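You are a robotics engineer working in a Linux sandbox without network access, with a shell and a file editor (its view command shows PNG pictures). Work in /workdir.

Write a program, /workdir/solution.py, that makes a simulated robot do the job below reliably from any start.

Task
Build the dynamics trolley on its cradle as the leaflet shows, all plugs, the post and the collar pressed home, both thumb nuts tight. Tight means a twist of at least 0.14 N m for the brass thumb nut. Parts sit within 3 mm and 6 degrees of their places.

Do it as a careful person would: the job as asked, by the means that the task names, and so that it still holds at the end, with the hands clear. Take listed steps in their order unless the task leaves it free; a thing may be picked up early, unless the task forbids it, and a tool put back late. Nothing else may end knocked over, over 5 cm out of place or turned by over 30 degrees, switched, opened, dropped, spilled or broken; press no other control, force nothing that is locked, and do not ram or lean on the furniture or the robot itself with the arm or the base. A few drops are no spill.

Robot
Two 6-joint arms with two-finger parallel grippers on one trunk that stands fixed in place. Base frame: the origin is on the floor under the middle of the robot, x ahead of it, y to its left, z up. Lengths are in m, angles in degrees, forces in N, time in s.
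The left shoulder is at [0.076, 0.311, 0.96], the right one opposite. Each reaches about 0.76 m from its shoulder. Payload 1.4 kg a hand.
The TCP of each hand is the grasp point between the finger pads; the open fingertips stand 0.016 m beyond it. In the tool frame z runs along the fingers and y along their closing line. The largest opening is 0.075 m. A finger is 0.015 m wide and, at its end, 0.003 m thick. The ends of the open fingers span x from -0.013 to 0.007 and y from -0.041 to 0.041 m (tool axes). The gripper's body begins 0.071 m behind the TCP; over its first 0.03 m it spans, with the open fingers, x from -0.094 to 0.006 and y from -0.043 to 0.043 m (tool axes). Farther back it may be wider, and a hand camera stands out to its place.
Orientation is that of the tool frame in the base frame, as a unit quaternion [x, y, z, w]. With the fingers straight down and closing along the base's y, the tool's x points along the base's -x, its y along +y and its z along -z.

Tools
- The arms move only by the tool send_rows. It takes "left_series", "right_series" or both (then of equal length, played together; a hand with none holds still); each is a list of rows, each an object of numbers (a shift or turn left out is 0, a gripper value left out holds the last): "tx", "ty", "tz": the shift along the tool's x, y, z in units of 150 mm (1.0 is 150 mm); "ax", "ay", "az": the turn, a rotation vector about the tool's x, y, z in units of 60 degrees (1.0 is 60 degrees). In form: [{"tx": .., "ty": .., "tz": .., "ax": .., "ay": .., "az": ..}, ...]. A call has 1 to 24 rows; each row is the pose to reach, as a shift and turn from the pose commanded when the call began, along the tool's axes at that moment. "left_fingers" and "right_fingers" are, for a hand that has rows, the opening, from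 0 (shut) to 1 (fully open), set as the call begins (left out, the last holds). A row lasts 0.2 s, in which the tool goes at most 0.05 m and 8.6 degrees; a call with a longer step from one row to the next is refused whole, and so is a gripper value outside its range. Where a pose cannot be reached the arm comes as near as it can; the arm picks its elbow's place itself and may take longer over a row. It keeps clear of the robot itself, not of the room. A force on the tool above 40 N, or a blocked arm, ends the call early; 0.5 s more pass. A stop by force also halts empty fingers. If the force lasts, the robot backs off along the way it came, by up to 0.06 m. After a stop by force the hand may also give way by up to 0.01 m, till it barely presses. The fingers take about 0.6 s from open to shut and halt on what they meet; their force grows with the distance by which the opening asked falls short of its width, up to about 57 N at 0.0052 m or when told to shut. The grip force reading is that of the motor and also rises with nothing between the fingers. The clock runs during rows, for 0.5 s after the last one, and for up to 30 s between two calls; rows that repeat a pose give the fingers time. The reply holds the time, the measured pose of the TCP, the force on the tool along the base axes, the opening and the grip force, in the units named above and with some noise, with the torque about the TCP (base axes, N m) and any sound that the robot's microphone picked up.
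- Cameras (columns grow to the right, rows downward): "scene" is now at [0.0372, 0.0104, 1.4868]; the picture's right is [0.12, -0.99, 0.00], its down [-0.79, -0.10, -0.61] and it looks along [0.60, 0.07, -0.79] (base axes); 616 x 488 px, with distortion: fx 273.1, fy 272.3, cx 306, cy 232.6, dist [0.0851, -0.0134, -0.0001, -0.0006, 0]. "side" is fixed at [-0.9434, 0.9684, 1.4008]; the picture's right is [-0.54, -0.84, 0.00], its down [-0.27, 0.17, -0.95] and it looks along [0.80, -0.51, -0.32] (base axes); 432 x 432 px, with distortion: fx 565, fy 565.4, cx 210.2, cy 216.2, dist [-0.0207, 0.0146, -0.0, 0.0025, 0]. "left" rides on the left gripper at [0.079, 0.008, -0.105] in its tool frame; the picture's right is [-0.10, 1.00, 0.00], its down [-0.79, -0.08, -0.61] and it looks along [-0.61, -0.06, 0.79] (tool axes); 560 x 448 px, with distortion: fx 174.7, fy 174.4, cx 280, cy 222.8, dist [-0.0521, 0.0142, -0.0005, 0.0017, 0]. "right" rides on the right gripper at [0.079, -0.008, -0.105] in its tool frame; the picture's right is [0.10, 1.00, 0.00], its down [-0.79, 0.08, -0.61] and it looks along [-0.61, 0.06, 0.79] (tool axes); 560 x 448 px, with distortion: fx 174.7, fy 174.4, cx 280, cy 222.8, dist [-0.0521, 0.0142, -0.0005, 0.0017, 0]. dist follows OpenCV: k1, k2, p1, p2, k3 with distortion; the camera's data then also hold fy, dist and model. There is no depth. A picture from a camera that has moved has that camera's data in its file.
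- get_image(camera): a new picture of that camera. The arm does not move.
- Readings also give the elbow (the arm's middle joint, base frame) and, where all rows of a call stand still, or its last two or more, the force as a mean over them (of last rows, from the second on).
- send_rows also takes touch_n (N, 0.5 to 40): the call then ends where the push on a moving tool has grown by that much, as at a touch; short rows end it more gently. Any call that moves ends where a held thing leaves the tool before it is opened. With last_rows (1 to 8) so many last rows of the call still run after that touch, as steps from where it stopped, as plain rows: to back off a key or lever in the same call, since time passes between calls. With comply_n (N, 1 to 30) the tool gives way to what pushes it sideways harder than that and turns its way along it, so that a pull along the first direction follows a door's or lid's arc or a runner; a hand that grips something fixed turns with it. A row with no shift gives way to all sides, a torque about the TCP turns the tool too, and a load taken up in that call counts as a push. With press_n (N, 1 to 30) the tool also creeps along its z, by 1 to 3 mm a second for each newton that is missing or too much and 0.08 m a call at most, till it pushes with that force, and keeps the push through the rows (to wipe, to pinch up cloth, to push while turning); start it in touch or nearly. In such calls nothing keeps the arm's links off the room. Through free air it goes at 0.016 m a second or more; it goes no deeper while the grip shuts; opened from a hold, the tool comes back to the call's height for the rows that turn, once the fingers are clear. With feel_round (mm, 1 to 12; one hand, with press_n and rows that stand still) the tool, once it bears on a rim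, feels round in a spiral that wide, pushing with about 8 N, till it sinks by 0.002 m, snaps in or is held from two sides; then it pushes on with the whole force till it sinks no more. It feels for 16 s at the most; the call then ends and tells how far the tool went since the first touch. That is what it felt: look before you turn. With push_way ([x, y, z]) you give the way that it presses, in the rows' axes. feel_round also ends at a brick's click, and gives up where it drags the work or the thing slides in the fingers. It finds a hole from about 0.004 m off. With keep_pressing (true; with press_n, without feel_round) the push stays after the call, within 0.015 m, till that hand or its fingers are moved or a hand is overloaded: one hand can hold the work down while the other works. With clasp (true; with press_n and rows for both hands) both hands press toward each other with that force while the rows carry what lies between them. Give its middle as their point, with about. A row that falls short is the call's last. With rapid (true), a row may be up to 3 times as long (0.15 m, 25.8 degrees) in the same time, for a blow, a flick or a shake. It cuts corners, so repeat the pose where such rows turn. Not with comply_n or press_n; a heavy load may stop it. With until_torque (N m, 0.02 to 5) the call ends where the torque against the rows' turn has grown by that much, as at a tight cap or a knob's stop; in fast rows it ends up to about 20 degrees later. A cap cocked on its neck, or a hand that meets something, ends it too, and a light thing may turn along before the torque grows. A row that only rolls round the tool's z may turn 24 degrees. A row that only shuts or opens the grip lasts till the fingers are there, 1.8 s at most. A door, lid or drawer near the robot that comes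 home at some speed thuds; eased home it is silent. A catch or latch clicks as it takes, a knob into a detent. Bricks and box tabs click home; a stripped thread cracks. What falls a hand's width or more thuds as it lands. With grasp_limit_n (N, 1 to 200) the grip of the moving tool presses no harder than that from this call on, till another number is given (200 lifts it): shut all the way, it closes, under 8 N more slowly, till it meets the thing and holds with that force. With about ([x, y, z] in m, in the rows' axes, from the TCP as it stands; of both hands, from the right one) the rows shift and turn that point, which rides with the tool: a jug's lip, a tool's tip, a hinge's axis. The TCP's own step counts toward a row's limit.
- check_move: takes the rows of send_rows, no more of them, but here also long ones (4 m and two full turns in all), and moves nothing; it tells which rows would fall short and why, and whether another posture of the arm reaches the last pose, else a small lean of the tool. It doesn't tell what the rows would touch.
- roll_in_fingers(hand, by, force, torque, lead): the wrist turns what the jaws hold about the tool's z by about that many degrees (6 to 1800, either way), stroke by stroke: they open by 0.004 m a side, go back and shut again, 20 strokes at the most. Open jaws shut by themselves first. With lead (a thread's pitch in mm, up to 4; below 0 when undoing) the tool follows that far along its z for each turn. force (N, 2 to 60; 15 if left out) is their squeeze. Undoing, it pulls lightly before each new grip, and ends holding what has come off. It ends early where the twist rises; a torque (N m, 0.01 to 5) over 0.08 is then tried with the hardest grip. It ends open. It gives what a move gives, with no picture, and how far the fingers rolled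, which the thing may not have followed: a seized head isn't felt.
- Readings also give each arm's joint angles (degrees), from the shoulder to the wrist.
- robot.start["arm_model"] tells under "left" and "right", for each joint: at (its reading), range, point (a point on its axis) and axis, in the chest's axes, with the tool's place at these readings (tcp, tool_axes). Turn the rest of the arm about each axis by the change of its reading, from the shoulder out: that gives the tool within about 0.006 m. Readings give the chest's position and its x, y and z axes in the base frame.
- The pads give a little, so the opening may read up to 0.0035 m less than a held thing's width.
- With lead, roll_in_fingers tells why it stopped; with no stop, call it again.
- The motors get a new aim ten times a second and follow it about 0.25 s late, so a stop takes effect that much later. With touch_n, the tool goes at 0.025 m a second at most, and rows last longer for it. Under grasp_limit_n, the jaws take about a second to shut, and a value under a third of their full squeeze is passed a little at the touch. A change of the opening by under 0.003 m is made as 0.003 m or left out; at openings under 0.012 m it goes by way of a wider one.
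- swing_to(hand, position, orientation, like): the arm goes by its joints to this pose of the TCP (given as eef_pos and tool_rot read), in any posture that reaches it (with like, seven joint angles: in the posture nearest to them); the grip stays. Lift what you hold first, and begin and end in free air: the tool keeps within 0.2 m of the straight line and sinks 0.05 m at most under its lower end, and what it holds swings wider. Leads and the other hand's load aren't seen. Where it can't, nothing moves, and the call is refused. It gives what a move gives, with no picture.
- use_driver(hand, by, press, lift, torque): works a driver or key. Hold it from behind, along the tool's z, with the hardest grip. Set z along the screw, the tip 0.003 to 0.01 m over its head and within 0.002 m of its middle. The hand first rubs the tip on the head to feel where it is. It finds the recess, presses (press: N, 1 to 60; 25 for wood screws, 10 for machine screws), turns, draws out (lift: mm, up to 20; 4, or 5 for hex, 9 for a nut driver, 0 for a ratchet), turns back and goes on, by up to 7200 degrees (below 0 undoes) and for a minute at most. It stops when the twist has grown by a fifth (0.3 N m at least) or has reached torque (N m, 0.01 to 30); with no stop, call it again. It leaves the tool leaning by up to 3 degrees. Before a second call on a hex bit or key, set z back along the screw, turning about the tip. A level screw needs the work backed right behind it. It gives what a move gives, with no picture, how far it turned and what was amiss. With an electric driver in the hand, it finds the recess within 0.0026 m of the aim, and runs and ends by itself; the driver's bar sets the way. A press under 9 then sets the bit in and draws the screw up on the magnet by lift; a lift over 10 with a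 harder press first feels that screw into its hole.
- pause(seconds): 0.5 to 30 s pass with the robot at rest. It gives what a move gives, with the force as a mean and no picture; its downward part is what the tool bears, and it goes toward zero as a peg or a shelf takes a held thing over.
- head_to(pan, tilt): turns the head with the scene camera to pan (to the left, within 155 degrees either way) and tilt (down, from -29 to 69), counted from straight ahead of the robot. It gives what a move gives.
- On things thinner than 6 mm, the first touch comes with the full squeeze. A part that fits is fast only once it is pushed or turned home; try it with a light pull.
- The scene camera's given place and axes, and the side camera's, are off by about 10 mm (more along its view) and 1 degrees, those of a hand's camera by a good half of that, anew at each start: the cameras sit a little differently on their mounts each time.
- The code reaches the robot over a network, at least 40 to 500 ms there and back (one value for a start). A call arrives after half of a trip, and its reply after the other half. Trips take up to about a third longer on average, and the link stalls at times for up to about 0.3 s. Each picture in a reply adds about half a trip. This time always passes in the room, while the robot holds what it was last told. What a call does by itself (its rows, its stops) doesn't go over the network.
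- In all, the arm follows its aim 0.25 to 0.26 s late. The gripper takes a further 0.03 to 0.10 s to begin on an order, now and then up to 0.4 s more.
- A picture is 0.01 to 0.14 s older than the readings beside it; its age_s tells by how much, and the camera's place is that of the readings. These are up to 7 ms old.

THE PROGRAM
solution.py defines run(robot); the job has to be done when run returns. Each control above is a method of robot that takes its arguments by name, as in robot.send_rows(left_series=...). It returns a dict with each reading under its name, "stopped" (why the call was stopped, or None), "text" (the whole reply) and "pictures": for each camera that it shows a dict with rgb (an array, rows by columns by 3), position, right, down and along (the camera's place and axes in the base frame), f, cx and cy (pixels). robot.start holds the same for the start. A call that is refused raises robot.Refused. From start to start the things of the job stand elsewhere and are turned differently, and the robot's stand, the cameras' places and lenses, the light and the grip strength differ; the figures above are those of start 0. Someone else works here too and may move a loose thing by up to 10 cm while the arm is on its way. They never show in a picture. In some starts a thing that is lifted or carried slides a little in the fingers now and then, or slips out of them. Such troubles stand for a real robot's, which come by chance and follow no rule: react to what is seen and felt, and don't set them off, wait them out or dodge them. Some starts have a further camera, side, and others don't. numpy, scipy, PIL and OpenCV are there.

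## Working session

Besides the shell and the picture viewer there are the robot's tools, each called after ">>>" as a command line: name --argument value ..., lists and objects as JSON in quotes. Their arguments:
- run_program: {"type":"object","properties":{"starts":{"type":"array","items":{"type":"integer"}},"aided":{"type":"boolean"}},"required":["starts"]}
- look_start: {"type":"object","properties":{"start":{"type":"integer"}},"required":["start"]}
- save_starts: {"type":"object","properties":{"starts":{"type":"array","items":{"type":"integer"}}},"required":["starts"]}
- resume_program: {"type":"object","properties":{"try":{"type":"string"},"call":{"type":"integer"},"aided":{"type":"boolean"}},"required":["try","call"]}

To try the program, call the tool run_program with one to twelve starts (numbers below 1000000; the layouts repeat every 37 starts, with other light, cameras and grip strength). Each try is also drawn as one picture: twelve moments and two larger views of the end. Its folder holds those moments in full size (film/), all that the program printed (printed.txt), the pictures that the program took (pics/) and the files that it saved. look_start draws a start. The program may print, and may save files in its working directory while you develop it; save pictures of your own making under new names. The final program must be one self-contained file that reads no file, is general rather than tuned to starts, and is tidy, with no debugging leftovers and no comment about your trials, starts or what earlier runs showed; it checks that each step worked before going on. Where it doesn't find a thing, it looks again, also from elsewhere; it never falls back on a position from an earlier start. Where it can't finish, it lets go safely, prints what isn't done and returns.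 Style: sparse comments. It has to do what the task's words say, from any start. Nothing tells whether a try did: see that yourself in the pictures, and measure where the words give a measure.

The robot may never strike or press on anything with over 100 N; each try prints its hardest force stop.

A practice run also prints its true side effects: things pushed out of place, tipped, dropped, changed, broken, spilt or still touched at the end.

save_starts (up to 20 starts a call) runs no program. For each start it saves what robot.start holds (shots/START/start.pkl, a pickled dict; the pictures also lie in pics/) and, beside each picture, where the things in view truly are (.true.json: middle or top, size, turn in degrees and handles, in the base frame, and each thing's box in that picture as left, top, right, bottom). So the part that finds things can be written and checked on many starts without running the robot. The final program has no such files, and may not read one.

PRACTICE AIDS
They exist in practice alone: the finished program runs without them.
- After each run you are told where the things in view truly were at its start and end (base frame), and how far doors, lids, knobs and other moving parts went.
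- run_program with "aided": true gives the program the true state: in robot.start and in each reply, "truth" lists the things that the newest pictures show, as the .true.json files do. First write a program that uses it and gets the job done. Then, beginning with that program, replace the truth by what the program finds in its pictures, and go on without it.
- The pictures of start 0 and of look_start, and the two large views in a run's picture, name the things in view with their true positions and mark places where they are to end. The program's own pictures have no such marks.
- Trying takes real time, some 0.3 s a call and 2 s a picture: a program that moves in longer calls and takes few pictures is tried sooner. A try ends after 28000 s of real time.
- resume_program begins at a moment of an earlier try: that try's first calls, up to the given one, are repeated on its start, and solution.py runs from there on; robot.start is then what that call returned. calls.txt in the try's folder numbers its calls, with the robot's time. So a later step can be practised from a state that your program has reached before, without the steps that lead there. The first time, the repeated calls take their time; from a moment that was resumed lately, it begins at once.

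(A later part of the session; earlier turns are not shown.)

```bash
cd /workdir && cat src/g_cell.py src/l_run.py
```

```text
class Trouble(Exception):
    """A step did not work as meant."""


FAULTS = Trouble, ArithmeticError, ValueError, cv2.error


class Cell:
    """The robot and what it knows of the table: looking, clearances and moves."""

    def __init__(self, robot):
        self.robot, self.belief = robot, Belief()
        self.hands = [Hand(self.belief, name, robot.start) for name in HANDS]
        top, others = room_shapes(520, 0)
        self.table = Body(self.belief, 'table', top, None, at(z=TABLE), spread((0, 0, 1.5), 0))
        self.room = Body(self.belief, 'room', others, None, np.eye(4), np.zeros(6))
        self.head = Body(self.belief, 'scene', None, None, np.eye(4), np.zeros(6))
        self.things, self.current = [], None

    def other(self, hand):
        return self.hands[hand is self.hands[0]]

    def bodies(self):
        return self.hands + self.things + [self.table, self.room]

    def take_picture(self, hand):
        name = hand.name if hand else 'scene'
        picture = Picture(self.robot.get_image(camera=name)['pictures'][name])
        if hand:
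            hand.moved_to(hand.chain.solve(picture.stated @ inv(hand.mount)))
            hand.picture = picture
        return picture

    def look(self, hand, *wanted):
        """Takes a picture with a hand's camera; returns how well each wanted body shows in it."""
        picture = self.take_picture(hand)
        if not hand.held and hand.opening > 20:
            self.belief.fit(picture, hand.camera, self.bodies(), [hand])
        return self.belief.see(picture, hand.camera, self.bodies(), wanted)

    def gaps(self, tools, points, limit, ignore=()):
        """For each tool pose, the least distance of points in its frame to the things around."""
        if len(tools) > 500:
            points = np.broadcast_to(points, (len(tools), *points.shape[-2:]))
            return np.concatenate([self.gaps(tools[k:k + 500], points[k:k + 500], limit, ignore) for k in range(0, len(tools), 500)])
        world = apply(tools, points)
        best = np.full(world.shape[:-2], float(limit))
        low, high = world.reshape(-1, 3).min(0), world.reshape(-1, 3).max(0)
        for body in self.things + [self.table, self.room]:
            if body not in ignore and body.parent not in self.hands:
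                T = body.pose
                corners = apply(T, body.shape.corners)
                if (corners.min(0) - limit < high).all() and (corners.max(0) + limit > low).all():
                    best = np.minimum(best, body.shape.distance(apply(inv(T), world), limit).min(-1))
        return best

    def load_points(self, hand):
        points = hand_points(hand.name, hand.opening)
        return np.vstack([points, apply(hand.held.local, hand.held.shape.skin(5))]) if hand.held else points

    def arms_gap(self, hand, q, other_q, limit, links_only=False):
        """The least distance between the two arms, with what they hold."""
        other = self.other(hand)
        mine, theirs = hand.spheres(q), other.spheres(other_q)
        T, U = hand.pose_at(q), other.pose_at(other_q)
        best = min(limit, norm(mine[:, None] - theirs).min() - 84)
        for arm, tool, balls in ((hand, T, theirs), (other, U, mine)):
            best = min(best, arm.shape.distance(apply(inv(tool), balls), limit + 42).min() - 42)
        if not links_only and norm(T[:3, 3] - U[:3, 3]) < 480:
            points = apply(inv(U) @ T, self.load_points(hand))
            best = min(best, other.shape.distance(points, limit).min())
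            if other.held:
                best = min(best, other.held.shape.distance(apply(inv(other.held.local), points), limit).min())
        return best

    def clearance(self, hand, path, limit):
        links = self.room.shape.distance(np.array([hand.spheres(q)[4:] for q in path]), limit + 50).min(1) - 50
        return np.minimum(links, self.gaps(np.array([hand.pose_at(q) for q in path]), self.load_points(hand), limit))

    def is_free(self, hand, path, margin):
        """Whether a path keeps a margin to everything, or draws clear of what is closer at its ends."""
        other = self.other(hand).q
        tips = np.array([apply(hand.pose_at(q), [(0, 0, 30), (90, 0, -110), (-90, 0, -80)]) for q in path])
        run = np.r_[0, np.cumsum(norm(np.diff(tips, axis=0)).max(1) + 1e-6)]

        def keeps(gap, limit, spacing):
            along = np.linspace(0, run[-1], int(run[-1] / spacing) + 2)
            gaps = gap(np.array([np.interp(along, run, joint) for joint in path.T]).T, limit)
            ends = np.minimum(gaps[0] + 0.25 * np.maximum(along - 25, 0), gaps[-1] + 0.25 * np.maximum(along[::-1] - 25, 0))
            return (gaps >= np.minimum(ends, limit) - 1.5).all()

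        return (hand.chain.room(path, EASE).min() > min(hand.chain.room(path[0], EASE), 0) - 0.5
                and all(keeps(functools.partial(self.clearance, hand), margin, spacing) for spacing in (40, 9))
                and keeps(lambda qs, limit: np.array([self.arms_gap(hand, q, other, limit) for q in qs]), margin + 10, 22))

    def call(self, control, **arguments):
        try:
            reply = control(**arguments)
        except self.robot.Refused as refusal:
            raise Trouble(f'a move was refused: {refusal}') from None
        if self.current and 'snap' in (reply.get('heard') or ''):
            self.current.snapped = True
        for hand in self.hands:
            hand.read(reply)
        return reply

    def send(self, hand, aims, opening=None, **options):
        """Plays joint aims as rows."""
        if not np.isfinite(aims).all():
            raise Trouble(f'the {hand.name} arm cannot reach')
        scale = np.repeat([150, np.pi / 3], 3)
        if opening is not None:
            hand.asked = float(np.clip(opening, 0, 75))
            options[hand.name + '_fingers'] = hand.asked / 75
        rows, last = [], hand.aim
        low, high = hand.chain.bounds(21)
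        for aim in np.clip(aims, low + 0.005, high - 0.005):
            d = unstep(inv(hand.chain.pose(last)) @ hand.chain.pose(aim))
            count = int(max(norm(d[:3]) / 42, np.degrees(norm(d[3:])) / 7.8)) + 1
            rows += list(np.linspace(last, aim, count + 1)[1:])
            last = aim
        for first in range(0, len(rows), 24):
            back, part = inv(hand.chain.pose(hand.aim)), rows[first:first + 24]
            series = [dict(zip(('tx', 'ty', 'tz', 'ax', 'ay', 'az'), (unstep(back @ hand.chain.pose(q)) / scale).tolist()))
                      for q in part]
            reply = self.call(self.robot.send_rows, **{hand.name + '_series': series}, **options)
            hand.aim = part[-1]
            if reply['stopped']:
                for each in self.hands:
                    each.aim, each.synced = each.q, False
                hand.emptied = 'left the tool' in reply['stopped']
                raise Trouble(f'the {hand.name} arm stopped: {reply["stopped"]}')
            if 'out of reach' in reply['text']:
                hand.synced = False
                raise Trouble(f'the {hand.name} arm fell short')
        return reply

    def relax(self, hand, opening=None, **options):
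        """Takes the load off the joints where they stand, and works the fingers."""
        self.send(hand, [hand.q + hand.bias] * 2, opening, **options)

    def follow(self, hand, path, rest=1, free=True, **options):
        """Draws the joints along a path; in free air their friction is learnt from where they end."""
        before, last = hand.q, path[-2] if len(path) > 1 else hand.q
        if np.abs(path[-1] - last).max() > np.radians(2):
            path = path[:-1] + [last + (path[-1] - last) * share for share in (0.5, 0.75, 0.9, 1)]
        aims = hand.lead(path)
        self.send(hand, aims + aims[-1:] * rest, **options)
        goal = hand.pose_at(path[-1])
        if free and hand.synced and (norm(goal[:3, 3] - hand.pose[:3, 3]) > 20 or angle(goal, hand.pose) > 5):
            hand.synced = False
            raise Trouble(f'the {hand.name} arm is held up')
        pull = (hand.aim - hand.bias - path[-1]) / hand.friction(path[-1])
        moved = (np.abs(pull) > 0.99) & (np.abs(hand.q - before) > np.radians(0.1))
        miss = np.clip(path[-1] - hand.q, -0.008, 0.008) * moved * (free and hand.q[2] > np.radians(48))
        hand.drag = np.clip(hand.drag + 0.15 * miss * pull, 0.001, 0.02)
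        hand.trim = hand.trim + 0.12 * miss

    def slide(self, hand, T, pace=12.0, **options):
        """Moves the tool in a straight line, as far as the arm allows."""
        start = hand.pose
        count = int(max(norm(T[:3, 3] - start[:3, 3]), 3 * angle(start, T)) / pace) + 1
        self.follow(hand, [hand.nearest(blend(start, T, (k + 1) / count)) for k in range(count)], **options)

    def route(self, hand, goal, detours=27, margin=22):
        """A free path of the joints to the goal, or None."""
        def raised(q, height):
            for lift in (height, height / 2, 0):
                T = at(z=lift) @ hand.pose_at(q)
                if lift == 0 or hand.room(T) > 0:
                    return hand.joints(T)

        def backed(q):
            T = hand.pose_at(q) @ at(z=-70)
            return hand.joints(T) if hand.room(T) > 0 else q

        tops = [[raised(hand.q, h), raised(goal, h)] for h in (60, 140)] + [[backed(hand.q), backed(goal)]]
        ways = [[]] + tops + [[a, hand.home, b] for a, b in tops]
        ways += [[tops[k % 3][0], (hand.q + goal + hand.home) / 3 + self.belief.random.normal(0, 0.3, 6), tops[k // 3 % 3][1]]
                 for k in range(detours)]
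        for way in ways:
            path = [hand.q]
            for q in way + [goal]:
                A, B = hand.pose_at(path[-1]), hand.pose_at(q)
                size = max(norm(A[:3, 3] - B[:3, 3]) / 28, angle(A, B) / 6, np.degrees(np.abs(q - path[-1]).max()) / 6)
                path += list(np.linspace(path[-1], q, int(size) + 2)[1:])
            if self.is_free(hand, np.array(path), margin):
                return path[1:]
        return None

    def travel(self, hand, goal, opening=None, shoo=True):
        """Goes to a pose or to joint angles through free air; shoo sends the other arm out of the way if need be."""
        if goal.ndim == 2:
            pose, goal = goal, hand.nearest(goal)
            if norm((hand.pose_at(goal) - pose)[:3, 3]) > 15:
                raise Trouble(f'the {hand.name} arm cannot reach')
        other = self.other(hand)
        path = self.route(hand, goal) if not shoo or self.arms_gap(hand, goal, other.q, 22) >= 22 else None
        if path is None and shoo and np.abs(other.q - other.home).max() > 0.1:
            away = self.route(other, other.home) or self.route(other, other.home, margin=9)
            if away:
                self.follow(other, away)
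            path = self.route(hand, goal)
        path = path or self.route(hand, goal, margin=9)
        if path is None:
            raise Trouble(f'the {hand.name} arm has no free way')
        self.follow(hand, path, opening=opening)
        if not hand.synced and min(self.clearance(hand, [hand.q], 25)[0], self.arms_gap(hand, hand.q, other.q, 25)) >= 20:
            self.swing(hand, goal)

    def swing(self, hand, q):
        """An absolute move, after which the commanded pose is known again."""
        T = hand.chain.pose(q)
        self.call(self.robot.swing_to, hand=hand.name, position=(T[:3, 3] / 1000).tolist(),
                  orientation=Rotation.from_matrix(T[:3, :3]).as_quat().tolist(), like=np.insert(np.degrees(q), 2, 0).tolist())
        hand.aim, hand.synced = q, True

    def settle(self, hand, T, point, slack, tries=7):
        """Creeps to the pose till a point that rides with the tool is within slack; returns the miss in slacks.

        Its miss is counted after the shoulder alone has brought it to the right height."""
        local = apply(inv(T), point)
        for left in range(tries, -1, -1):
            now = hand.pose
            J = hand.jacobian(apply(now, local))
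            weights = np.eye(6)
            weights[:2, 2] = -J[:2, 1] / J[2, 1]
            weights /= slack[:, None]
            miss = weights @ np.r_[point - apply(now, local), rotvec(T[:3, :3] @ now[:3, :3].T)]
            size = max(norm(miss[:2]), np.abs(miss[2:]).max())
            if size < 1 or not left:
                return size
            # Each joint that moves may stick or jump, so as few as possible do.
            options = []
            for use in itertools.product((False, True), repeat=6):
                A = weights @ J * use
                change = np.linalg.solve(A.T @ A + np.eye(6) * 300, A.T @ miss)
                if any(use) and hand.chain.room(hand.q + change, EASE) > min(hand.chain.room(hand.q, EASE), 1) - 0.1:
                    scatter = np.hypot(hand.SCATTER, 0.25 * change)
                    options.append((((miss - A @ change) ** 2).sum() + ((A * scatter) ** 2).sum(), change))
            if not options:
                return size
            self.jog(hand, min(options, key=lambda option: option[0])[1])

    def jog(self, hand, change):
        """Moves joints by a little. Small steps are made as short pulses, which do not overshoot."""
        way, size, before = np.sign(change), np.abs(change), hand.q
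        rest = hand.q + hand.bias
        pulsed = (size < np.radians(0.45)) & (np.arange(6) > 0)
        first = rest + way * (hand.friction(hand.q) + np.where(pulsed, hand.stiction + 1.6 * size, size))
        then = np.where(pulsed, rest + change, first)
        self.send(hand, [np.where(way != 0, aim, hand.aim) for aim in (first, then)])
        short = np.clip(size - (hand.q - before) * way, -0.004, 0.004) * np.abs(way)
        hand.stiction = np.clip(hand.stiction + 0.8 * short * pulsed, -0.003, 0.012)
        hand.drag = np.clip(hand.drag + 0.4 * short * ~pulsed * (short < 0.7 * size), 0.001, 0.02)

    def push_aim(self, hand, force, point):
        load = hand.jacobian(point)[:3].T @ force / hand.STIFFNESS
        return hand.q + hand.bias + load + np.sign(load) * np.minimum(np.abs(load), hand.friction(hand.q))

    def push(self, hand, force, point):
        """Leans on what the hand touches, with a force at a point."""
        goal = self.push_aim(hand, force, point)
        count = int(np.degrees(np.abs(goal - hand.aim).max()) / 4) + 1
        self.send(hand, list(np.linspace(hand.aim, goal, count + 1)[1:]) + [goal])
class Builder(Turner):
    """Works through the leaflet and deals with what goes wrong."""

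    ATTEMPTS = 9

    def __init__(self, robot):
        super().__init__(robot)
        self.todo = list(STEPS)

    def pick_up(self, part, whim):
        """Takes a part in hand; returns the grips that bring it to its seat."""
        if part.kind.thin and part.parent is self.knob.parent:
            self.draw_near(part, whim)
        _, grips = self.plan(part, None, whim)
        if grips is None:
            part.missed.append(part.middle)
            raise Trouble(f'no grip brings the {part.name} to its place')
        self.grasp(part, grips[0])
        return grips

    def pass_card(self, card, whim):
        """Passes the card from hand to hand till it can be set in, with a good look before each step."""
        for _ in range(5):
            self.examine(card)
            _, grips = self.plan(card, self.grip_on(card), whim)
            if grips is None:
                break
            if len(grips) > 1:
                self.hand_over(card, grips[1])
            if len(grips) < 3:
                return
        raise Trouble('no grip brings the card to its place')

    def bring(self, part, attempt):
        """Takes a part from wherever it is to its seat; returns the hands that have it in view."""
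        whim, grips = 0.5 * min(attempt, 3), None
        if self.holder(part) and not part.kind.thin:
            if attempt % 3 != 2 and not part.slid:
                _, grips = self.plan(part, self.grip_on(part), whim)
            if grips is None:
                self.set_down(part)
        if part.snapped or part.stuck:
            return []
        if not self.holder(part):
            if attempt or not part.found:
                eye = self.refind(part)
                if self.is_home(part) or part.kind.pressed and self.is_started(part) and attempt % 3 != 2:
                    return [eye]
            grips = self.pick_up(part, whim)
        if part.kind.thin and (grips is None or len(grips) > 1):
            self.pass_card(part, whim)
        else:
            for grip in grips[1:]:
                self.hand_over(part, grip)
            if attempt and part.kind.plug:
                self.examine(part)
        eyes = self.insert(part)
        self.release(part)
        return eyes

    def come_to_rest(self, hand):
        with contextlib.suppress(Trouble):
            self.relax(hand)
        part = hand.held
        if part and part.parent is not hand:
            hand.held = None
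        elif part and not self.grips_something(hand):
            if hand.opening > 1.5:
                # It still hangs by a pin or an edge.
                part.slid, hand.width, hand.emptied = True, hand.opening, False
            else:
                hand.held = None
                self.lose(part)
        if not hand.synced:
            self.swing(hand, hand.q + hand.bias)

    def get_clear(self, hand):
        other, part = self.other(hand), hand.held
        if not part and other.held and norm(hand.pose[:3, 3] - other.pose[:3, 3]) < 150:
            self.back_off(hand, other.held)
        elif part and (part.snapped or part.stuck or part.kind.pressed and self.is_started(part)):
            self.release(part)
        elif self.clearance(hand, [hand.q], 10)[0] < 10:
            if part:
                self.draw_out(part)
                self.slide(hand, at(z=part.travel + 10) @ hand.pose, 6, free=False)
            else:
                self.let_go(hand)

    def withdraw(self):
        """Gets both hands into free air, whatever they were doing."""
        loaded_first = sorted(self.hands, key=lambda hand: -norm(hand.aim - hand.q))
        empty_first = sorted(self.hands, key=lambda hand: hand.held is not None)
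        for action, hands in ((self.come_to_rest, loaded_first), (self.get_clear, empty_first)):
            for hand in hands:
                with contextlib.suppress(Trouble):
                    action(hand)

    def persist(self, what, action):
        """Calls an action with the number of the attempt till it works."""
        for attempt in range(self.ATTEMPTS):
            try:
                if attempt:
                    self.withdraw()
                return action(attempt)
            except FAULTS as trouble:
                print(f'{what.capitalize()}, attempt {attempt + 1}: {trouble}.')
        raise Trouble(f'{what} failed')

    def lean(self, card):
        """Lets the card go in a little aslant, as its slot allows, if the arms are too short to hold it upright there."""
        poses, widths, costs, *_ = card.kind.grips
        for degrees, hand in itertools.product((0, 1.5, -1.5, 3, -3, 4.5, -4.5), self.hands):
            stand = Stand(self, hand, card, card.carrier.pose @ card.place @ turn(EX, degrees), poses, widths, card.travel + 18, 1)
            stand.costs[stand.room < 4] = np.inf
            if len(stand.choice(costs, 6)) == 6:
                card.place = card.place @ turn(EX, degrees)
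                return

    def mount(self, name, carrier, place, travel):
        part = self.current = min((p for p in self.parts if p.name == name and not p.seated), key=lambda p: not p.found)
        part.carrier, part.place, part.travel = next(b for b in self.things if b.name == carrier), place, travel

        if part.kind.thin:
            self.lean(part)

        def fit(attempt):
            if not attempt:
                self.memorise()
            eyes = self.bring(part, attempt) if not part.seated else []
            if not part.seated:
                self.confirm(part, eyes, attempt > 2)
            for eye in eyes[1:]:
                self.travel(eye, eye.home)

        self.persist(f'fitting the {name}', fit)
        if name == 'nut':
            self.persist('tightening the nut', lambda attempt: self.tighten(part))
        if name == 'clip':
            # A plug can snap in a little aslant, which would show on the card.
            self.persist('pressing the clip flat', lambda attempt: attempt > 1 or self.poke(part, attempt))

    def build(self):
        self.persist('looking round', lambda attempt: self.survey())
        while self.todo:
            self.mount(*self.todo[0])
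            del self.todo[0]
        self.persist('putting the board back', self.put_back)
        self.persist('parking the hands', lambda attempt: self.park())

    def give_up(self):
        """Lays down what is held and takes the hands away, as far as that can be done."""
        def lay_down():
            for part in filter(self.holder, self.parts):
                self.set_down(part)

        for action in (self.withdraw, lay_down, self.put_back, self.park):
            try:
                action()
            except FAULTS as trouble:
                print(f'While clearing away: {trouble}.')


def run(robot):
    builder = Builder(robot)
    try:
        builder.build()
    except Trouble as trouble:
        builder.give_up()
        print(f'Stopped: {trouble}. Not done:', ', '.join(name for name, *_ in builder.todo) or 'parking the hands')
    else:
        print('The trolley is built.')
```

```bash
cd /workdir && cat src/h_find.py
```

```text
class Finder(Cell):
    """Finds the cradle, the boards and the parts."""

    HEAD_POSES = ((0, 52), (20, 48), (-20, 48), (0, 62))

    def __init__(self, robot):
        super().__init__(robot)
        self.kinds, self.parts, self.boards, self.memories = make_kinds(), [], [], []
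        self.cradle = self.add('cradle', cradle_shape(), self.table, np.eye(4))
        self.chassis = self.add('chassis', chassis_shape(), self.cradle, np.eye(4), (0.6, 0.6, 0.2), (0.1, 0.1, 0.5))
        for extras, places in BOARDS:
            board = self.add('board', Shape(BOARD, *extras), self.table, np.eye(4))
            board.place = None
            self.boards.append(board)
            for name, place in places:
                kind = self.kinds[name]
                part = self.add(name, kind.shape, board, place, (0.6, 0.6, 0.3), (0.4, 0.4, 0.5))
                part.kind, part.turned, part.tries = kind, 0, 0
                part.seated = part.snapped = part.forced = part.stuck = part.slid = False
                self.parts.append(part)
        self.knob = self.add('stand', self.kinds['stand'].shape, self.boards[1], at(0, -25, 22))
        self.knob.kind = self.kinds['stand']

    def add(self, name, shape, parent, local, shift=0, degrees=0):
        body = Body(self.belief, name, shape, parent, local, np.zeros(6))
        body.loosen(spread(shift, degrees))
        body.found, body.rested, body.missed, body.failed = True, body.pose, [], []
        self.things.append(body)
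        return body

    def family(self, body):
        return [body] + [member for child in self.things if child.parent is body for member in self.family(child)]

    def park(self):
        for hand in self.hands:
            if np.abs(hand.q - hand.home).max() > 0.1:
                self.travel(hand, hand.home)

    def overview(self, pan, tilt):
        self.call(self.robot.head_to, pan=pan, tilt=tilt)
        picture = self.take_picture(None)
        self.head.put(None, picture.stated, np.zeros(6))
        self.head.loosen(spread((8, 8, 15), 1.0), picture.stated)
        return picture

    def top_view(self, picture, camera, height):
        """Points in a level plane over the table, and their tones as under a neutral light."""
        grid = np.stack(np.meshgrid(np.arange(170, 900, 3.0), np.arange(-800, 800, 3.0), TABLE + height, indexing='ij'), -1)[:, :, 0]
        local = apply(inv(camera.pose), grid)
        uv = picture.project(local)
        tones, seen = lookup(picture.tones(0.7), uv), picture.inside(uv) & (local[..., 2] > 0)
        middle = seen & (np.abs(grid[..., 0] - 520) < 220) & (np.abs(grid[..., 1]) < 650)
        tones = tones - np.median(tones[middle], 0) + tone(1.07 * np.array(GREY))
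        return grid, np.where(seen[..., None], tones, 9)

    @staticmethod
    def spots(grid, likeness, size, count):
        """The middles of the best patches of about that size."""
        score = cv2.GaussianBlur(likeness.astype(np.float32), (0, 0), size / 10)
        for _ in range(count):
            k = np.unravel_index(score.argmax(), score.shape)
            if score[k] > 0.08:
                yield grid[k]
            score[norm(grid - grid[k]) < size] = 0

    def guess(self, picture, camera, body, poses, reach, blur):
        """Tries the body at each pose with level shifts within reach; returns the best scores and shifted poses."""
        bodies, scores, shifted = self.bodies(), np.zeros(len(poses)), list(poses)
        wanted = [bodies.index(b) for b in self.family(body)]
        for n, pose in enumerate(poses):
            body.local = inv(body.parent.pose) @ pose
            outline = Outline(picture, camera.pose, [(b.shape, b.pose) for b in bodies], wanted, 2.0)
            if len(outline.uv) >= 10:
                pick = self.belief.random.permutation(len(outline.uv))[:160]
                slope = outline.slope[pick, :, :2]
                line = np.linspace(-reach, reach, min(int(reach * np.median(norm(slope)) / blur) * 2 + 3, 31))
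                shifts = np.array(list(itertools.product(line, line)))
                uv = outline.uv[pick] + np.einsum('nij,kj->kni', slope, shifts)
                score = (outline.match(uv, blur, 1.2 * blur + 0.5, pick) - 0.15).sum(1) / np.sqrt(len(pick))
                scores[n], shifted[n] = score.max(), at(*shifts[score.argmax()]) @ pose
        body.local = inv(body.parent.pose) @ shifted[scores.argmax()]
        return scores, shifted

    def viewpoints(self, hand, point, distance, aside=-0.3):
        """Tool poses from which the hand's camera sees the point clear of the fingers, the sight lines, and their lengths."""
        heading = np.degrees(np.arctan2(*(point - hand.chain.points[0])[1::-1]))
        yaws = np.array([at(*point) @ turn(EZ, heading + a) for a in range(-100, 101, 20)])
        pitches = np.array([turn(EY, 180 - a) for a in range(-15, 106, 15)])
        rolls = np.array([turn(EZ, a) for a in range(-120, 121, 30)])
        backs = np.array([at(*-hand.mount[:3, 3] - k * distance * unit(np.array([aside, 0, 1]))) for k in (1, 1.2, 1.45, 1.75, 2.1)])
        tools = (yaws[:, None, None, None] @ pitches[:, None, None] @ rolls[:, None] @ backs).reshape(-1, 4, 4)
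        tools = tools[hand.room(tools) > 8]
        if len(tools):
            tools = tools[self.gaps(tools, hand_points(hand.name, hand.opening, False), 25) >= 25]
        sights = point - (tools @ hand.mount)[:, :3, 3]
        return tools, unit(sights), norm(sights)

    def view(self, hand, point, distance, choice=0):
        """Takes the camera to a viewpoint; each choice looks from another side."""
        tools, sights, lengths = self.viewpoints(hand, point, distance)
        costs = 50 * (lengths / distance + sights[:, 2]) + 0.15 * np.degrees(np.abs(hand.joints(tools) - hand.home)[:, 3:]).sum(1)
        for _ in range(choice if len(tools) else 0):
            costs += 100 * (sights @ sights[costs.argmin()] > 0.83)
        for T in tools[np.argsort(costs)]:
            if self.clearance(hand, [hand.joints(T)], 20)[0] >= 20:
                self.travel(hand, T)
                return True
        return False

    def nearest_hands(self, point):
        return sorted(self.hands, key=lambda hand: norm(hand.chain.points[0] - point))

    def on_table(self):
        return [b for root in [self.cradle] + self.boards + self.parts if root.parent is self.table and root.found for b in self.family(root)]

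    def surroundings(self, part):
        root = part
        while root.parent in self.things:
            root = root.parent
        if root is part and part.parent not in self.hands:
            return [b for b in self.on_table() if b is not part and norm(b.pose[:3, 3] - part.pose[:3, 3]) < 300]
        return [b for b in self.family(root) if b is not part]

    def showing(self, part, eyes):
        """How well a part's edges match the last pictures of some hands."""
        bodies, total, count = self.bodies(), 0, 0
        for eye in eyes:
            outline = Outline(eye.picture, eye.camera.pose, [(b.shape, b.pose) for b in bodies], [bodies.index(part)])
            if len(outline.uv):
                share = min(len(outline.uv), 60)
                total, count = total + share * outline.match().mean(), count + share
        return total / (count + 5)

    def locate(self, part, eyes, guesses, frame=None, trust=1):
        """Fits a part to those pictures from one guess after another, till it shows well.

        A guess is a place and its doubt; trust is put in the first one."""
        before, best = self.belief.save(), (-np.inf, None, None)
        for n, (local, doubt) in enumerate(guesses):
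            for order in itertools.permutations(eyes) if n else [eyes]:
                self.belief.restore(before)
                part.local = local
                part.loosen(doubt, frame)
                for eye in order:
                    self.belief.fit(eye.picture, eye.camera, self.bodies(), [part])
                score, jump = self.showing(part, eyes), norm((part.local - local)[:3] @ np.r_[part.shape.centre, 1])
                merit = score - 0.01 * jump - 0.03 * max(jump - 9, 0)
                merit -= 0.16 * trust / len(eyes) + 0.15 * (n > 2) if n else 0.01 * jump
                if merit > best[0]:
                    best = merit, score, self.belief.save()
            if best[0] > (0.63 if n < 2 else 0.2) and (n or trust):
                break
        self.belief.restore(best[2])
        return best[1]

    def find_fixtures(self):
        fixtures = [(self.cradle, BLUE, 45, 150)] + [(board, WOOD, 22, 260) for board in self.boards]
        for pan, tilt in self.HEAD_POSES:
            picture = self.overview(pan, tilt)
            for body, *_ in fixtures:
                body.local = at(z=-2000)
            for body, colour, height, size in fixtures:
                grid, tones = self.top_view(picture, self.head, height)
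                spots = self.spots(grid, likeness(tones, colour), size, 3)
                poses = [at(x, y, TABLE) @ turn(EZ, yaw) for x, y, _ in spots for yaw in range(-138, -40, 6)]
                self.guess(picture, self.head, body, poses, 36, 1.6)
                body.put(self.table, body.local, spread((25, 25, 0.2), (0.05, 0.05, 4)))
            scores = self.belief.see(picture, self.head, self.bodies(), self.on_table())
            if all(scores.get(body, 0) > 0.45 for body, *_ in fixtures):
                self.table.shape, self.room.shape = room_shapes(*self.cradle.pose[:2, 3])
                return scores
        raise Trouble('the cradle and the boards were not found')

    def look_over(self, hand, fixture):
        for choice in range(3):
            self.view(hand, fixture.middle, 270, choice)
            scores = self.look(hand, *self.family(fixture))
            if scores.get(fixture, 0) > 0.45:
                return scores
        raise Trouble(f'the {hand.name} camera does not show the {fixture.name}')

    def survey(self):
        for hand in self.hands:
            self.swing(hand, hand.q)
        for hand in self.hands:
            self.travel(hand, hand.home)
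        seen = self.find_fixtures()
        for hand, board in zip(self.hands, sorted(self.boards, key=lambda b: -b.pose[1, 3])):
            for fixture in (board, self.cradle):
                seen.update((body, max(score, seen.get(body, 0))) for body, score in self.look_over(hand, fixture).items())
            self.travel(hand, hand.home)
        for part in self.parts:
            if seen.get(part, 0) < 0.25:
                self.lose(part)
        for board in self.boards:
            board.place = inv(self.cradle.pose) @ board.pose

    def lose(self, part):
        """Takes a part out of the known scene, and keeps where it has last been and where it has last rested."""
        if part.found:
            part.near = part.middle
            part.rested = part.rested if part.parent in self.hands else part.pose
        part.put(self.table, at(z=-2000), np.zeros(6))
        part.found = False

    def memorise(self):
        """Keeps the first and the latest picture of the table, against which a strayed part shows."""
        self.park()
        self.memories[1:] = [(self.overview(*self.HEAD_POSES[0]).tones(0.7), [body.pose for body in self.things])]

    def news(self, picture, tones, poses):
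        """How much each pixel has darkened or changed its hue since such a picture, but for where known things have come or gone."""
        change = picture.tones(0.7) - tones
        change = np.clip(10 * norm(np.minimum(change - np.median(change, (0, 1)), (0, 9, 9))) - 0.4, 0, 1).astype(np.float32)
        known = [apply(hand.pose, hand_shape(hand.name, 90).corners) for hand in self.hands]
        for body, pose in zip(self.things, poses):
            known += [apply(T, body.shape.corners) for T in (pose, body.rested, body.pose) if norm((pose - body.pose)[:3, 3]) > 8]
        for corners in known:
            hull = cv2.convexHull(picture.project(apply(inv(self.head.pose), corners)).astype(np.int32))
            cv2.polylines(cv2.fillConvexPoly(change, hull, 0), [hull], True, 0, 5)
        return change

    def strange(self, picture, colour, memories):
        """Where on the table the head sees a change, or a small patch of a colour, that nothing known explains."""
        grid, tones = self.top_view(picture, self.head, 18)
        eye = self.head.pose[:3, 3]
        colours = cast(eye, unit(grid - eye).reshape(-1, 3), [(b.shape, b.pose) for b in self.bodies()])[2].reshape(grid.shape)
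        known = tone(cv2.GaussianBlur(np.abs(colours).astype(np.float32), (0, 0), 1))
        way = tone(np.array(colour)) - known
        share = np.clip(((tones - known) * way).sum(-1) / ((way ** 2).sum(-1) + 0.03), 0, 1.3)
        like = np.minimum(share, 1) * np.exp(-0.5 * (norm(tones - known - share[..., None] * way) / 0.2) ** 2)
        plain = (colours[..., 0] >= 0) & (self.table.shape.distance(apply(inv(self.table.pose), grid), 30) < 24)
        like = np.maximum(like - cv2.medianBlur((like * plain * 255).astype(np.uint8), 25) / 255, 0)
        if memories:
            change = np.mean([self.news(picture, *memory) for memory in memories], 0)
            like += 0.7 * lookup(change, picture.project(apply(inv(self.head.pose), grid)))[..., 0]
        return grid, like * plain

    def likely_spots(self, part):
        """The spots, on the head's sight lines, at which a lost part may be."""
        for n, (pan, tilt) in enumerate(self.HEAD_POSES):
            self.park()
            picture = self.overview(pan, tilt)
            for board in self.boards:
                board.loosen(spread((12, 12, 0), (0, 0, 2)))
            self.belief.see(picture, self.head, self.bodies(), self.on_table())
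            grid, like = self.strange(picture, part.kind.colour, [] if n else self.memories)
            like *= 0.3 + 0.7 * np.exp(-(norm((grid - part.near)[..., :2]) / 200) ** 4)
            spots = list(self.spots(grid, like, 30, 3))
            for k, reach in itertools.product(range(len(spots)), (2, 1.2) if part.kind.shape.radius > 40 else ()):
                spots[k] = np.average(grid, (0, 1), like ** 2 * (norm(grid - spots[k]) < reach * part.kind.shape.radius))
            eye, middle = self.head.pose[:3, 3], apply(part.rested, part.kind.shape.centre)
            spots.insert(part.kind.shows > 0, eye + (middle - eye) * (grid[0, 0, 2] - eye[2]) / (middle[2] - eye[2]))
            yield from spots

    def floors(self, spot):
        """The places on the table, or on what stands there, over which the head would see a small thing at that spot."""
        sight = self.head.pose[:3, 3] - spot
        line = spot + np.arange(0, 96, 4.0)[:, None] * sight / sight[2]
        columns = line[:, None] - np.arange(0, 22.0)[:, None] * EZ
        solid = self.gaps(np.eye(4), columns[:, :, None], 1) < 0.5
        found = [np.r_[spot[:2], self.table.pose[2, 3]]] if not solid[0, :15].any() else []
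        for column, hits in zip(columns, solid):
            floor = column[hits.argmax()]
            if hits.argmax() > 4 and all(abs(floor[2] - other[2]) > 5 for other in found):
                found.append(floor)
        return np.array(found[:5] or [np.r_[spot[:2], TABLE + height] for height in (0, 22)])

    def inspect(self, part, spot):
        """Looks at a spot from several sides and puts the part there as it fits best; returns the evidence that it is there."""
        evidence = (self.trace_post if part.name == 'post' else self.trace)(part, self.nearest_hands(spot)[0], self.floors(spot))
        margin = np.r_[part.middle - self.table.shape.low[0], self.table.shape.high[0] - part.middle][[0, 1, 3, 4]].min()
        return (evidence - 0.2 * self.was_missed(part)) * (margin > 2)

    def trace(self, part, hand, floors):
        kind, size = part.kind, part.kind.shape.radius
        notch, middle = min(10, 500 / size), apply(part.rested, kind.shape.centre)
        poses = [at(*floor) @ turn(EZ, yaw) @ rest for floor in floors for rest in resting_poses(kind)
                 if not (kind.plug and rest[2, 2] > 0.97 and floor[2] < TABLE + 5)
                 for yaw in np.arange(0, notch if kind.round and abs(rest[2, 2]) > 0.9 else 360, notch)]
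        if norm(floors - middle).min() < size + 25:
            poses += [at(*middle) @ turn(EZ, k * notch / 2) @ at(*-middle) @ part.rested for k in range(-8, 9)]
        total, views = 0, []
        for second in (False, True):
            self.lose(part)
            point = apply(poses[0], kind.shape.centre) if second else floors.mean(0) + 10 * EZ
            if not self.view(hand, point, max(170, 2.2 * size), second + len(part.missed) % 3):
                return 0
            self.look(hand, *self.on_table())
            views.append((hand.picture, hand.camera.pose))
            reach, blur = (5, 1.0) if second else (max(22, 0.35 * size), 1.6)
            scores, poses = self.guess(hand.picture, hand.camera, part, poses, reach, blur)
            order = np.argsort(-(total + scores))[:50]
            total, poses = (total + scores)[order], [poses[k] for k in order]
        part.put(self.table, inv(self.table.pose) @ poses[0], spread((2, 2, 0.8), (1.5, 1.5, 5)))
        score = self.belief.see(hand.picture, hand.camera, self.bodies(), [part]).get(part, 0)
        self.mind_pins(part, views)
        return 0.5 * score + 0.06 * total[0]

    def post_guesses(self, post, floors):
        """Middles and axes of the post as it may stand or lie thereabouts, or lean in one of its holes."""
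        heights = np.unique(np.r_[floors[:, 2], self.table.pose[2, 3] + np.array([0, 22])].round())
        feet = np.array([(*floors.mean(0)[:2] + d, z) for d in itertools.product(range(-80, 81, 4), repeat=2) for z in heights])
        feet = feet[np.abs(self.gaps(np.eye(4), feet[:, None] + 2 * EZ, 4) - 2) < 1.1]
        ways = [(29.5, EZ)] + [(5.6, turn(EZ, yaw)[:3, 0]) for yaw in range(0, 180, 12)]
        guesses = [(feet + height * EZ, np.tile(axis, (len(feet), 1))) for height, axis in ways]
        axes = np.array([(turn(EZ, yaw) @ turn(EY, lean))[:3, 2] for lean in range(0, 41, 8) for yaw in range(0, 360, 15)])
        for mouth in (self.boards[1].pose @ dict(BOARDS[1][1])['post'], post.carrier.pose @ post.place):
            guesses += [(mouth[:3, 3] + out * axes, axes) for out in (16.5, 21.5, 26.5, 29.5)]
        return map(np.vstack, zip(*guesses))

    def trace_post(self, post, hand, floors):
        """The shiny post has no sure edges, so it is fitted to what it covers in three views."""
        self.lose(post)
        random, bodies, covers, point = self.belief.random, self.bodies(), [], floors.mean(0) + 15 * EZ
        for choice in range(3):
            if not self.view(hand, point, 190, choice + len(post.missed) % 2):
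                return 0
            self.look(hand, *self.on_table())
            wanted = [bodies.index(body) for body in self.things + [self.table]]
            covers.append(Cover(hand.picture, hand.camera.pose, [(b.shape, b.pose) for b in bodies], wanted))
            middles, axes = self.post_guesses(post, floors)
            for size in (0, 2.5, 1.4, 0.8):
                if size:
                    middles, axes = np.repeat([middles, axes], 40, 1)
                    middles += random.normal(0, size, middles.shape) * (1, 1, 0)
                    axes = Rotation.from_rotvec(random.normal(0, size / 25, (len(axes), 1)) * EZ).apply(axes)
                    axes[(axes[:, 2] < 0.1) & (random.random(len(axes)) < 0.3)] *= -1
                each = np.array([cover.by_post(middles, axes, size > 0) for cover in covers])
                scores = each.mean(0) + np.sort(each, 0)[:2].mean(0)
                best = np.argsort(-scores)[:40]
                middles, axes = middles[best], axes[best]
            point = middles[0] if scores.max() > 100 and norm(middles[0] - point) < 130 else point
        pose = at(*middles[0]) @ turn(unit(np.cross(EZ, axes[0])), np.degrees(np.arccos(min(axes[0, 2], 1)))) @ at(z=-16.5)
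        post.put(self.table, inv(self.table.pose) @ pose, spread((1, 1, 0.6), 1))
        return scores.max() / 300

    @staticmethod
    def was_missed(part):
        """Whether the part could not be had where it is thought to be."""
        return any(norm(place - part.middle) < 25 for place in part.missed)

    def mind_pins(self, part, views):
        """A loose plug's block looks the same several ways round. Its shiny pins and eye, which show as faint streaks, tell which."""
        if part.name not in ('keeper', 'tow eye', 'buffer') or part.pose[2, 2] > 0.97:
            return
        shape, turns = part.shape, [np.eye(4), turn(EX, 180)]
        wires = [(middle + z * EZ, EZ) for middle in shape.centres[-4::2] for z in range(-4, 2)]
        if part.name == 'tow eye':
            wires += [(shape.centres[1] + 6 * R[:3, 0], R[:3, 1]) for R in (turn(EZ, a) for a in range(80, 281, 20))]
            turns = [T @ turn(EY, a) for T in turns for a in range(0, 360, 90)]
        places, ways = np.array(wires).swapaxes(0, 1)

        def evidence(local):
            pose, total = part.parent.pose @ local, 0
            if apply(pose, shape.corners)[:, 2].min() < apply(part.pose, shape.corners)[:, 2].min() - 2:
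                return -np.inf
            points, scene = apply(pose, places), [(shape, pose)] + [(b.shape, b.pose) for b in self.things if b is not part]
            for picture, camera in views:
                sights = unit(points - camera[:3, 3])
                body, solid, _ = cast(camera[:3, 3], sights, scene)
                lines = points[:, None] + unit(np.cross(sights, ways @ pose[:3, :3].T))[:, None] * np.arange(-5, 6)[:, None]
                tones = lookup(picture.tones(0.5), picture.project(apply(inv(camera), lines)))[..., 0]
                streaks = np.abs(tones - np.linspace(tones[:, 0], tones[:, -1], 11, axis=1))[:, 2:-2].max(1)
                clear = (body == 0) & (solid > 0) & (np.abs(tones[:, 0] - tones[:, -1]) < 0.3)
                total += (np.minimum(streaks, 0.35) - 0.11) @ clear
            return total

        best = max((part.local @ at(*shape.centres[0]) @ T @ at(*-shape.centres[0]) for T in turns), key=evidence)
        if angle(best, part.local) > 45:
            part.put(part.parent, best, spread((1, 1, 0.6), (1.5, 1.5, 2)))

    def search(self, part):
        """Inspects one likely spot after another; returns the hand that has found the part."""
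        self.lose(part)
        tried, sure = [], max(part.kind.shows, 0.1) + 0.35

        def is_at(spot, least):
            evidence = self.inspect(part, spot)
            tried.append((evidence, spot))
            if evidence <= least:
                self.lose(part)
            part.found = evidence > least
            return part.found

        for spot in self.likely_spots(part):
            if all(norm(spot - other) > 15 for _, other in tried) and is_at(spot, sure):
                return self.nearest_hands(spot)[0]
        evidence, spot = max(tried, key=lambda entry: entry[0], default=(0, None))
        if evidence > sure - 0.15 and is_at(spot, sure - 0.2):
            return self.nearest_hands(spot)[0]
        raise Trouble(f'the {part.name} was not found')

    def refind(self, part):
        """Looks from two sides whether a part is about where it should be, and searches for it if not; returns the hand that looked."""
        doubts = sum((part.parent is self.table, self.was_missed(part), (part.kind.shows < 0) * (1 + (part.parent is not part.carrier))))
        if part.found and doubts < 2:
            part.loosen(spread((3, 3, 2), 5))
            point = part.middle
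            hand, scores, views = self.nearest_hands(point)[0], [], []
            for choice in range(2):
                if self.view(hand, point, 170, choice):
                    scores.append(self.look(hand, *self.surroundings(part), part).get(part, 0))
                    views.append((hand.picture, hand.camera.pose))
            if scores and max(scores) > part.kind.shows + 0.2 and np.mean(scores) > part.kind.shows + 0.08:
                self.mind_pins(part, views)
                return hand
        return self.search(part)


def resting_poses(kind):
    """The ways in which a part can lie on a level surface, with its middle over the origin."""
    hard = [s for s in kind.shape.solids if s.hard]
    middle = np.average([s.corners.mean(0) for s in hard], 0, [s.hull.volume for s in hard])
    planes = Solid(np.vstack([s.corners for s in hard]), None).planes
    heights = -(planes[:, :3] @ middle + planes[:, 3])
    poses, downs = [], []
    for k in np.argsort(heights):
        down = planes[k, :3]
        stable = (planes[:, :3] @ (middle + heights[k] * down) + planes[:, 3]).max() < 0.01
        if stable and all((kind.same[:, :3, :3] @ other @ down).max() < 0.97 for other in downs):
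            downs.append(down)
            T = np.eye(4)
            side = unit(np.cross(down, (0.36, 0.48, 0.8)))
            T[:3, :3] = side, np.cross(side, down), -down
            poses.append(at(z=heights[k]) @ T @ at(*-middle))
    return poses
```

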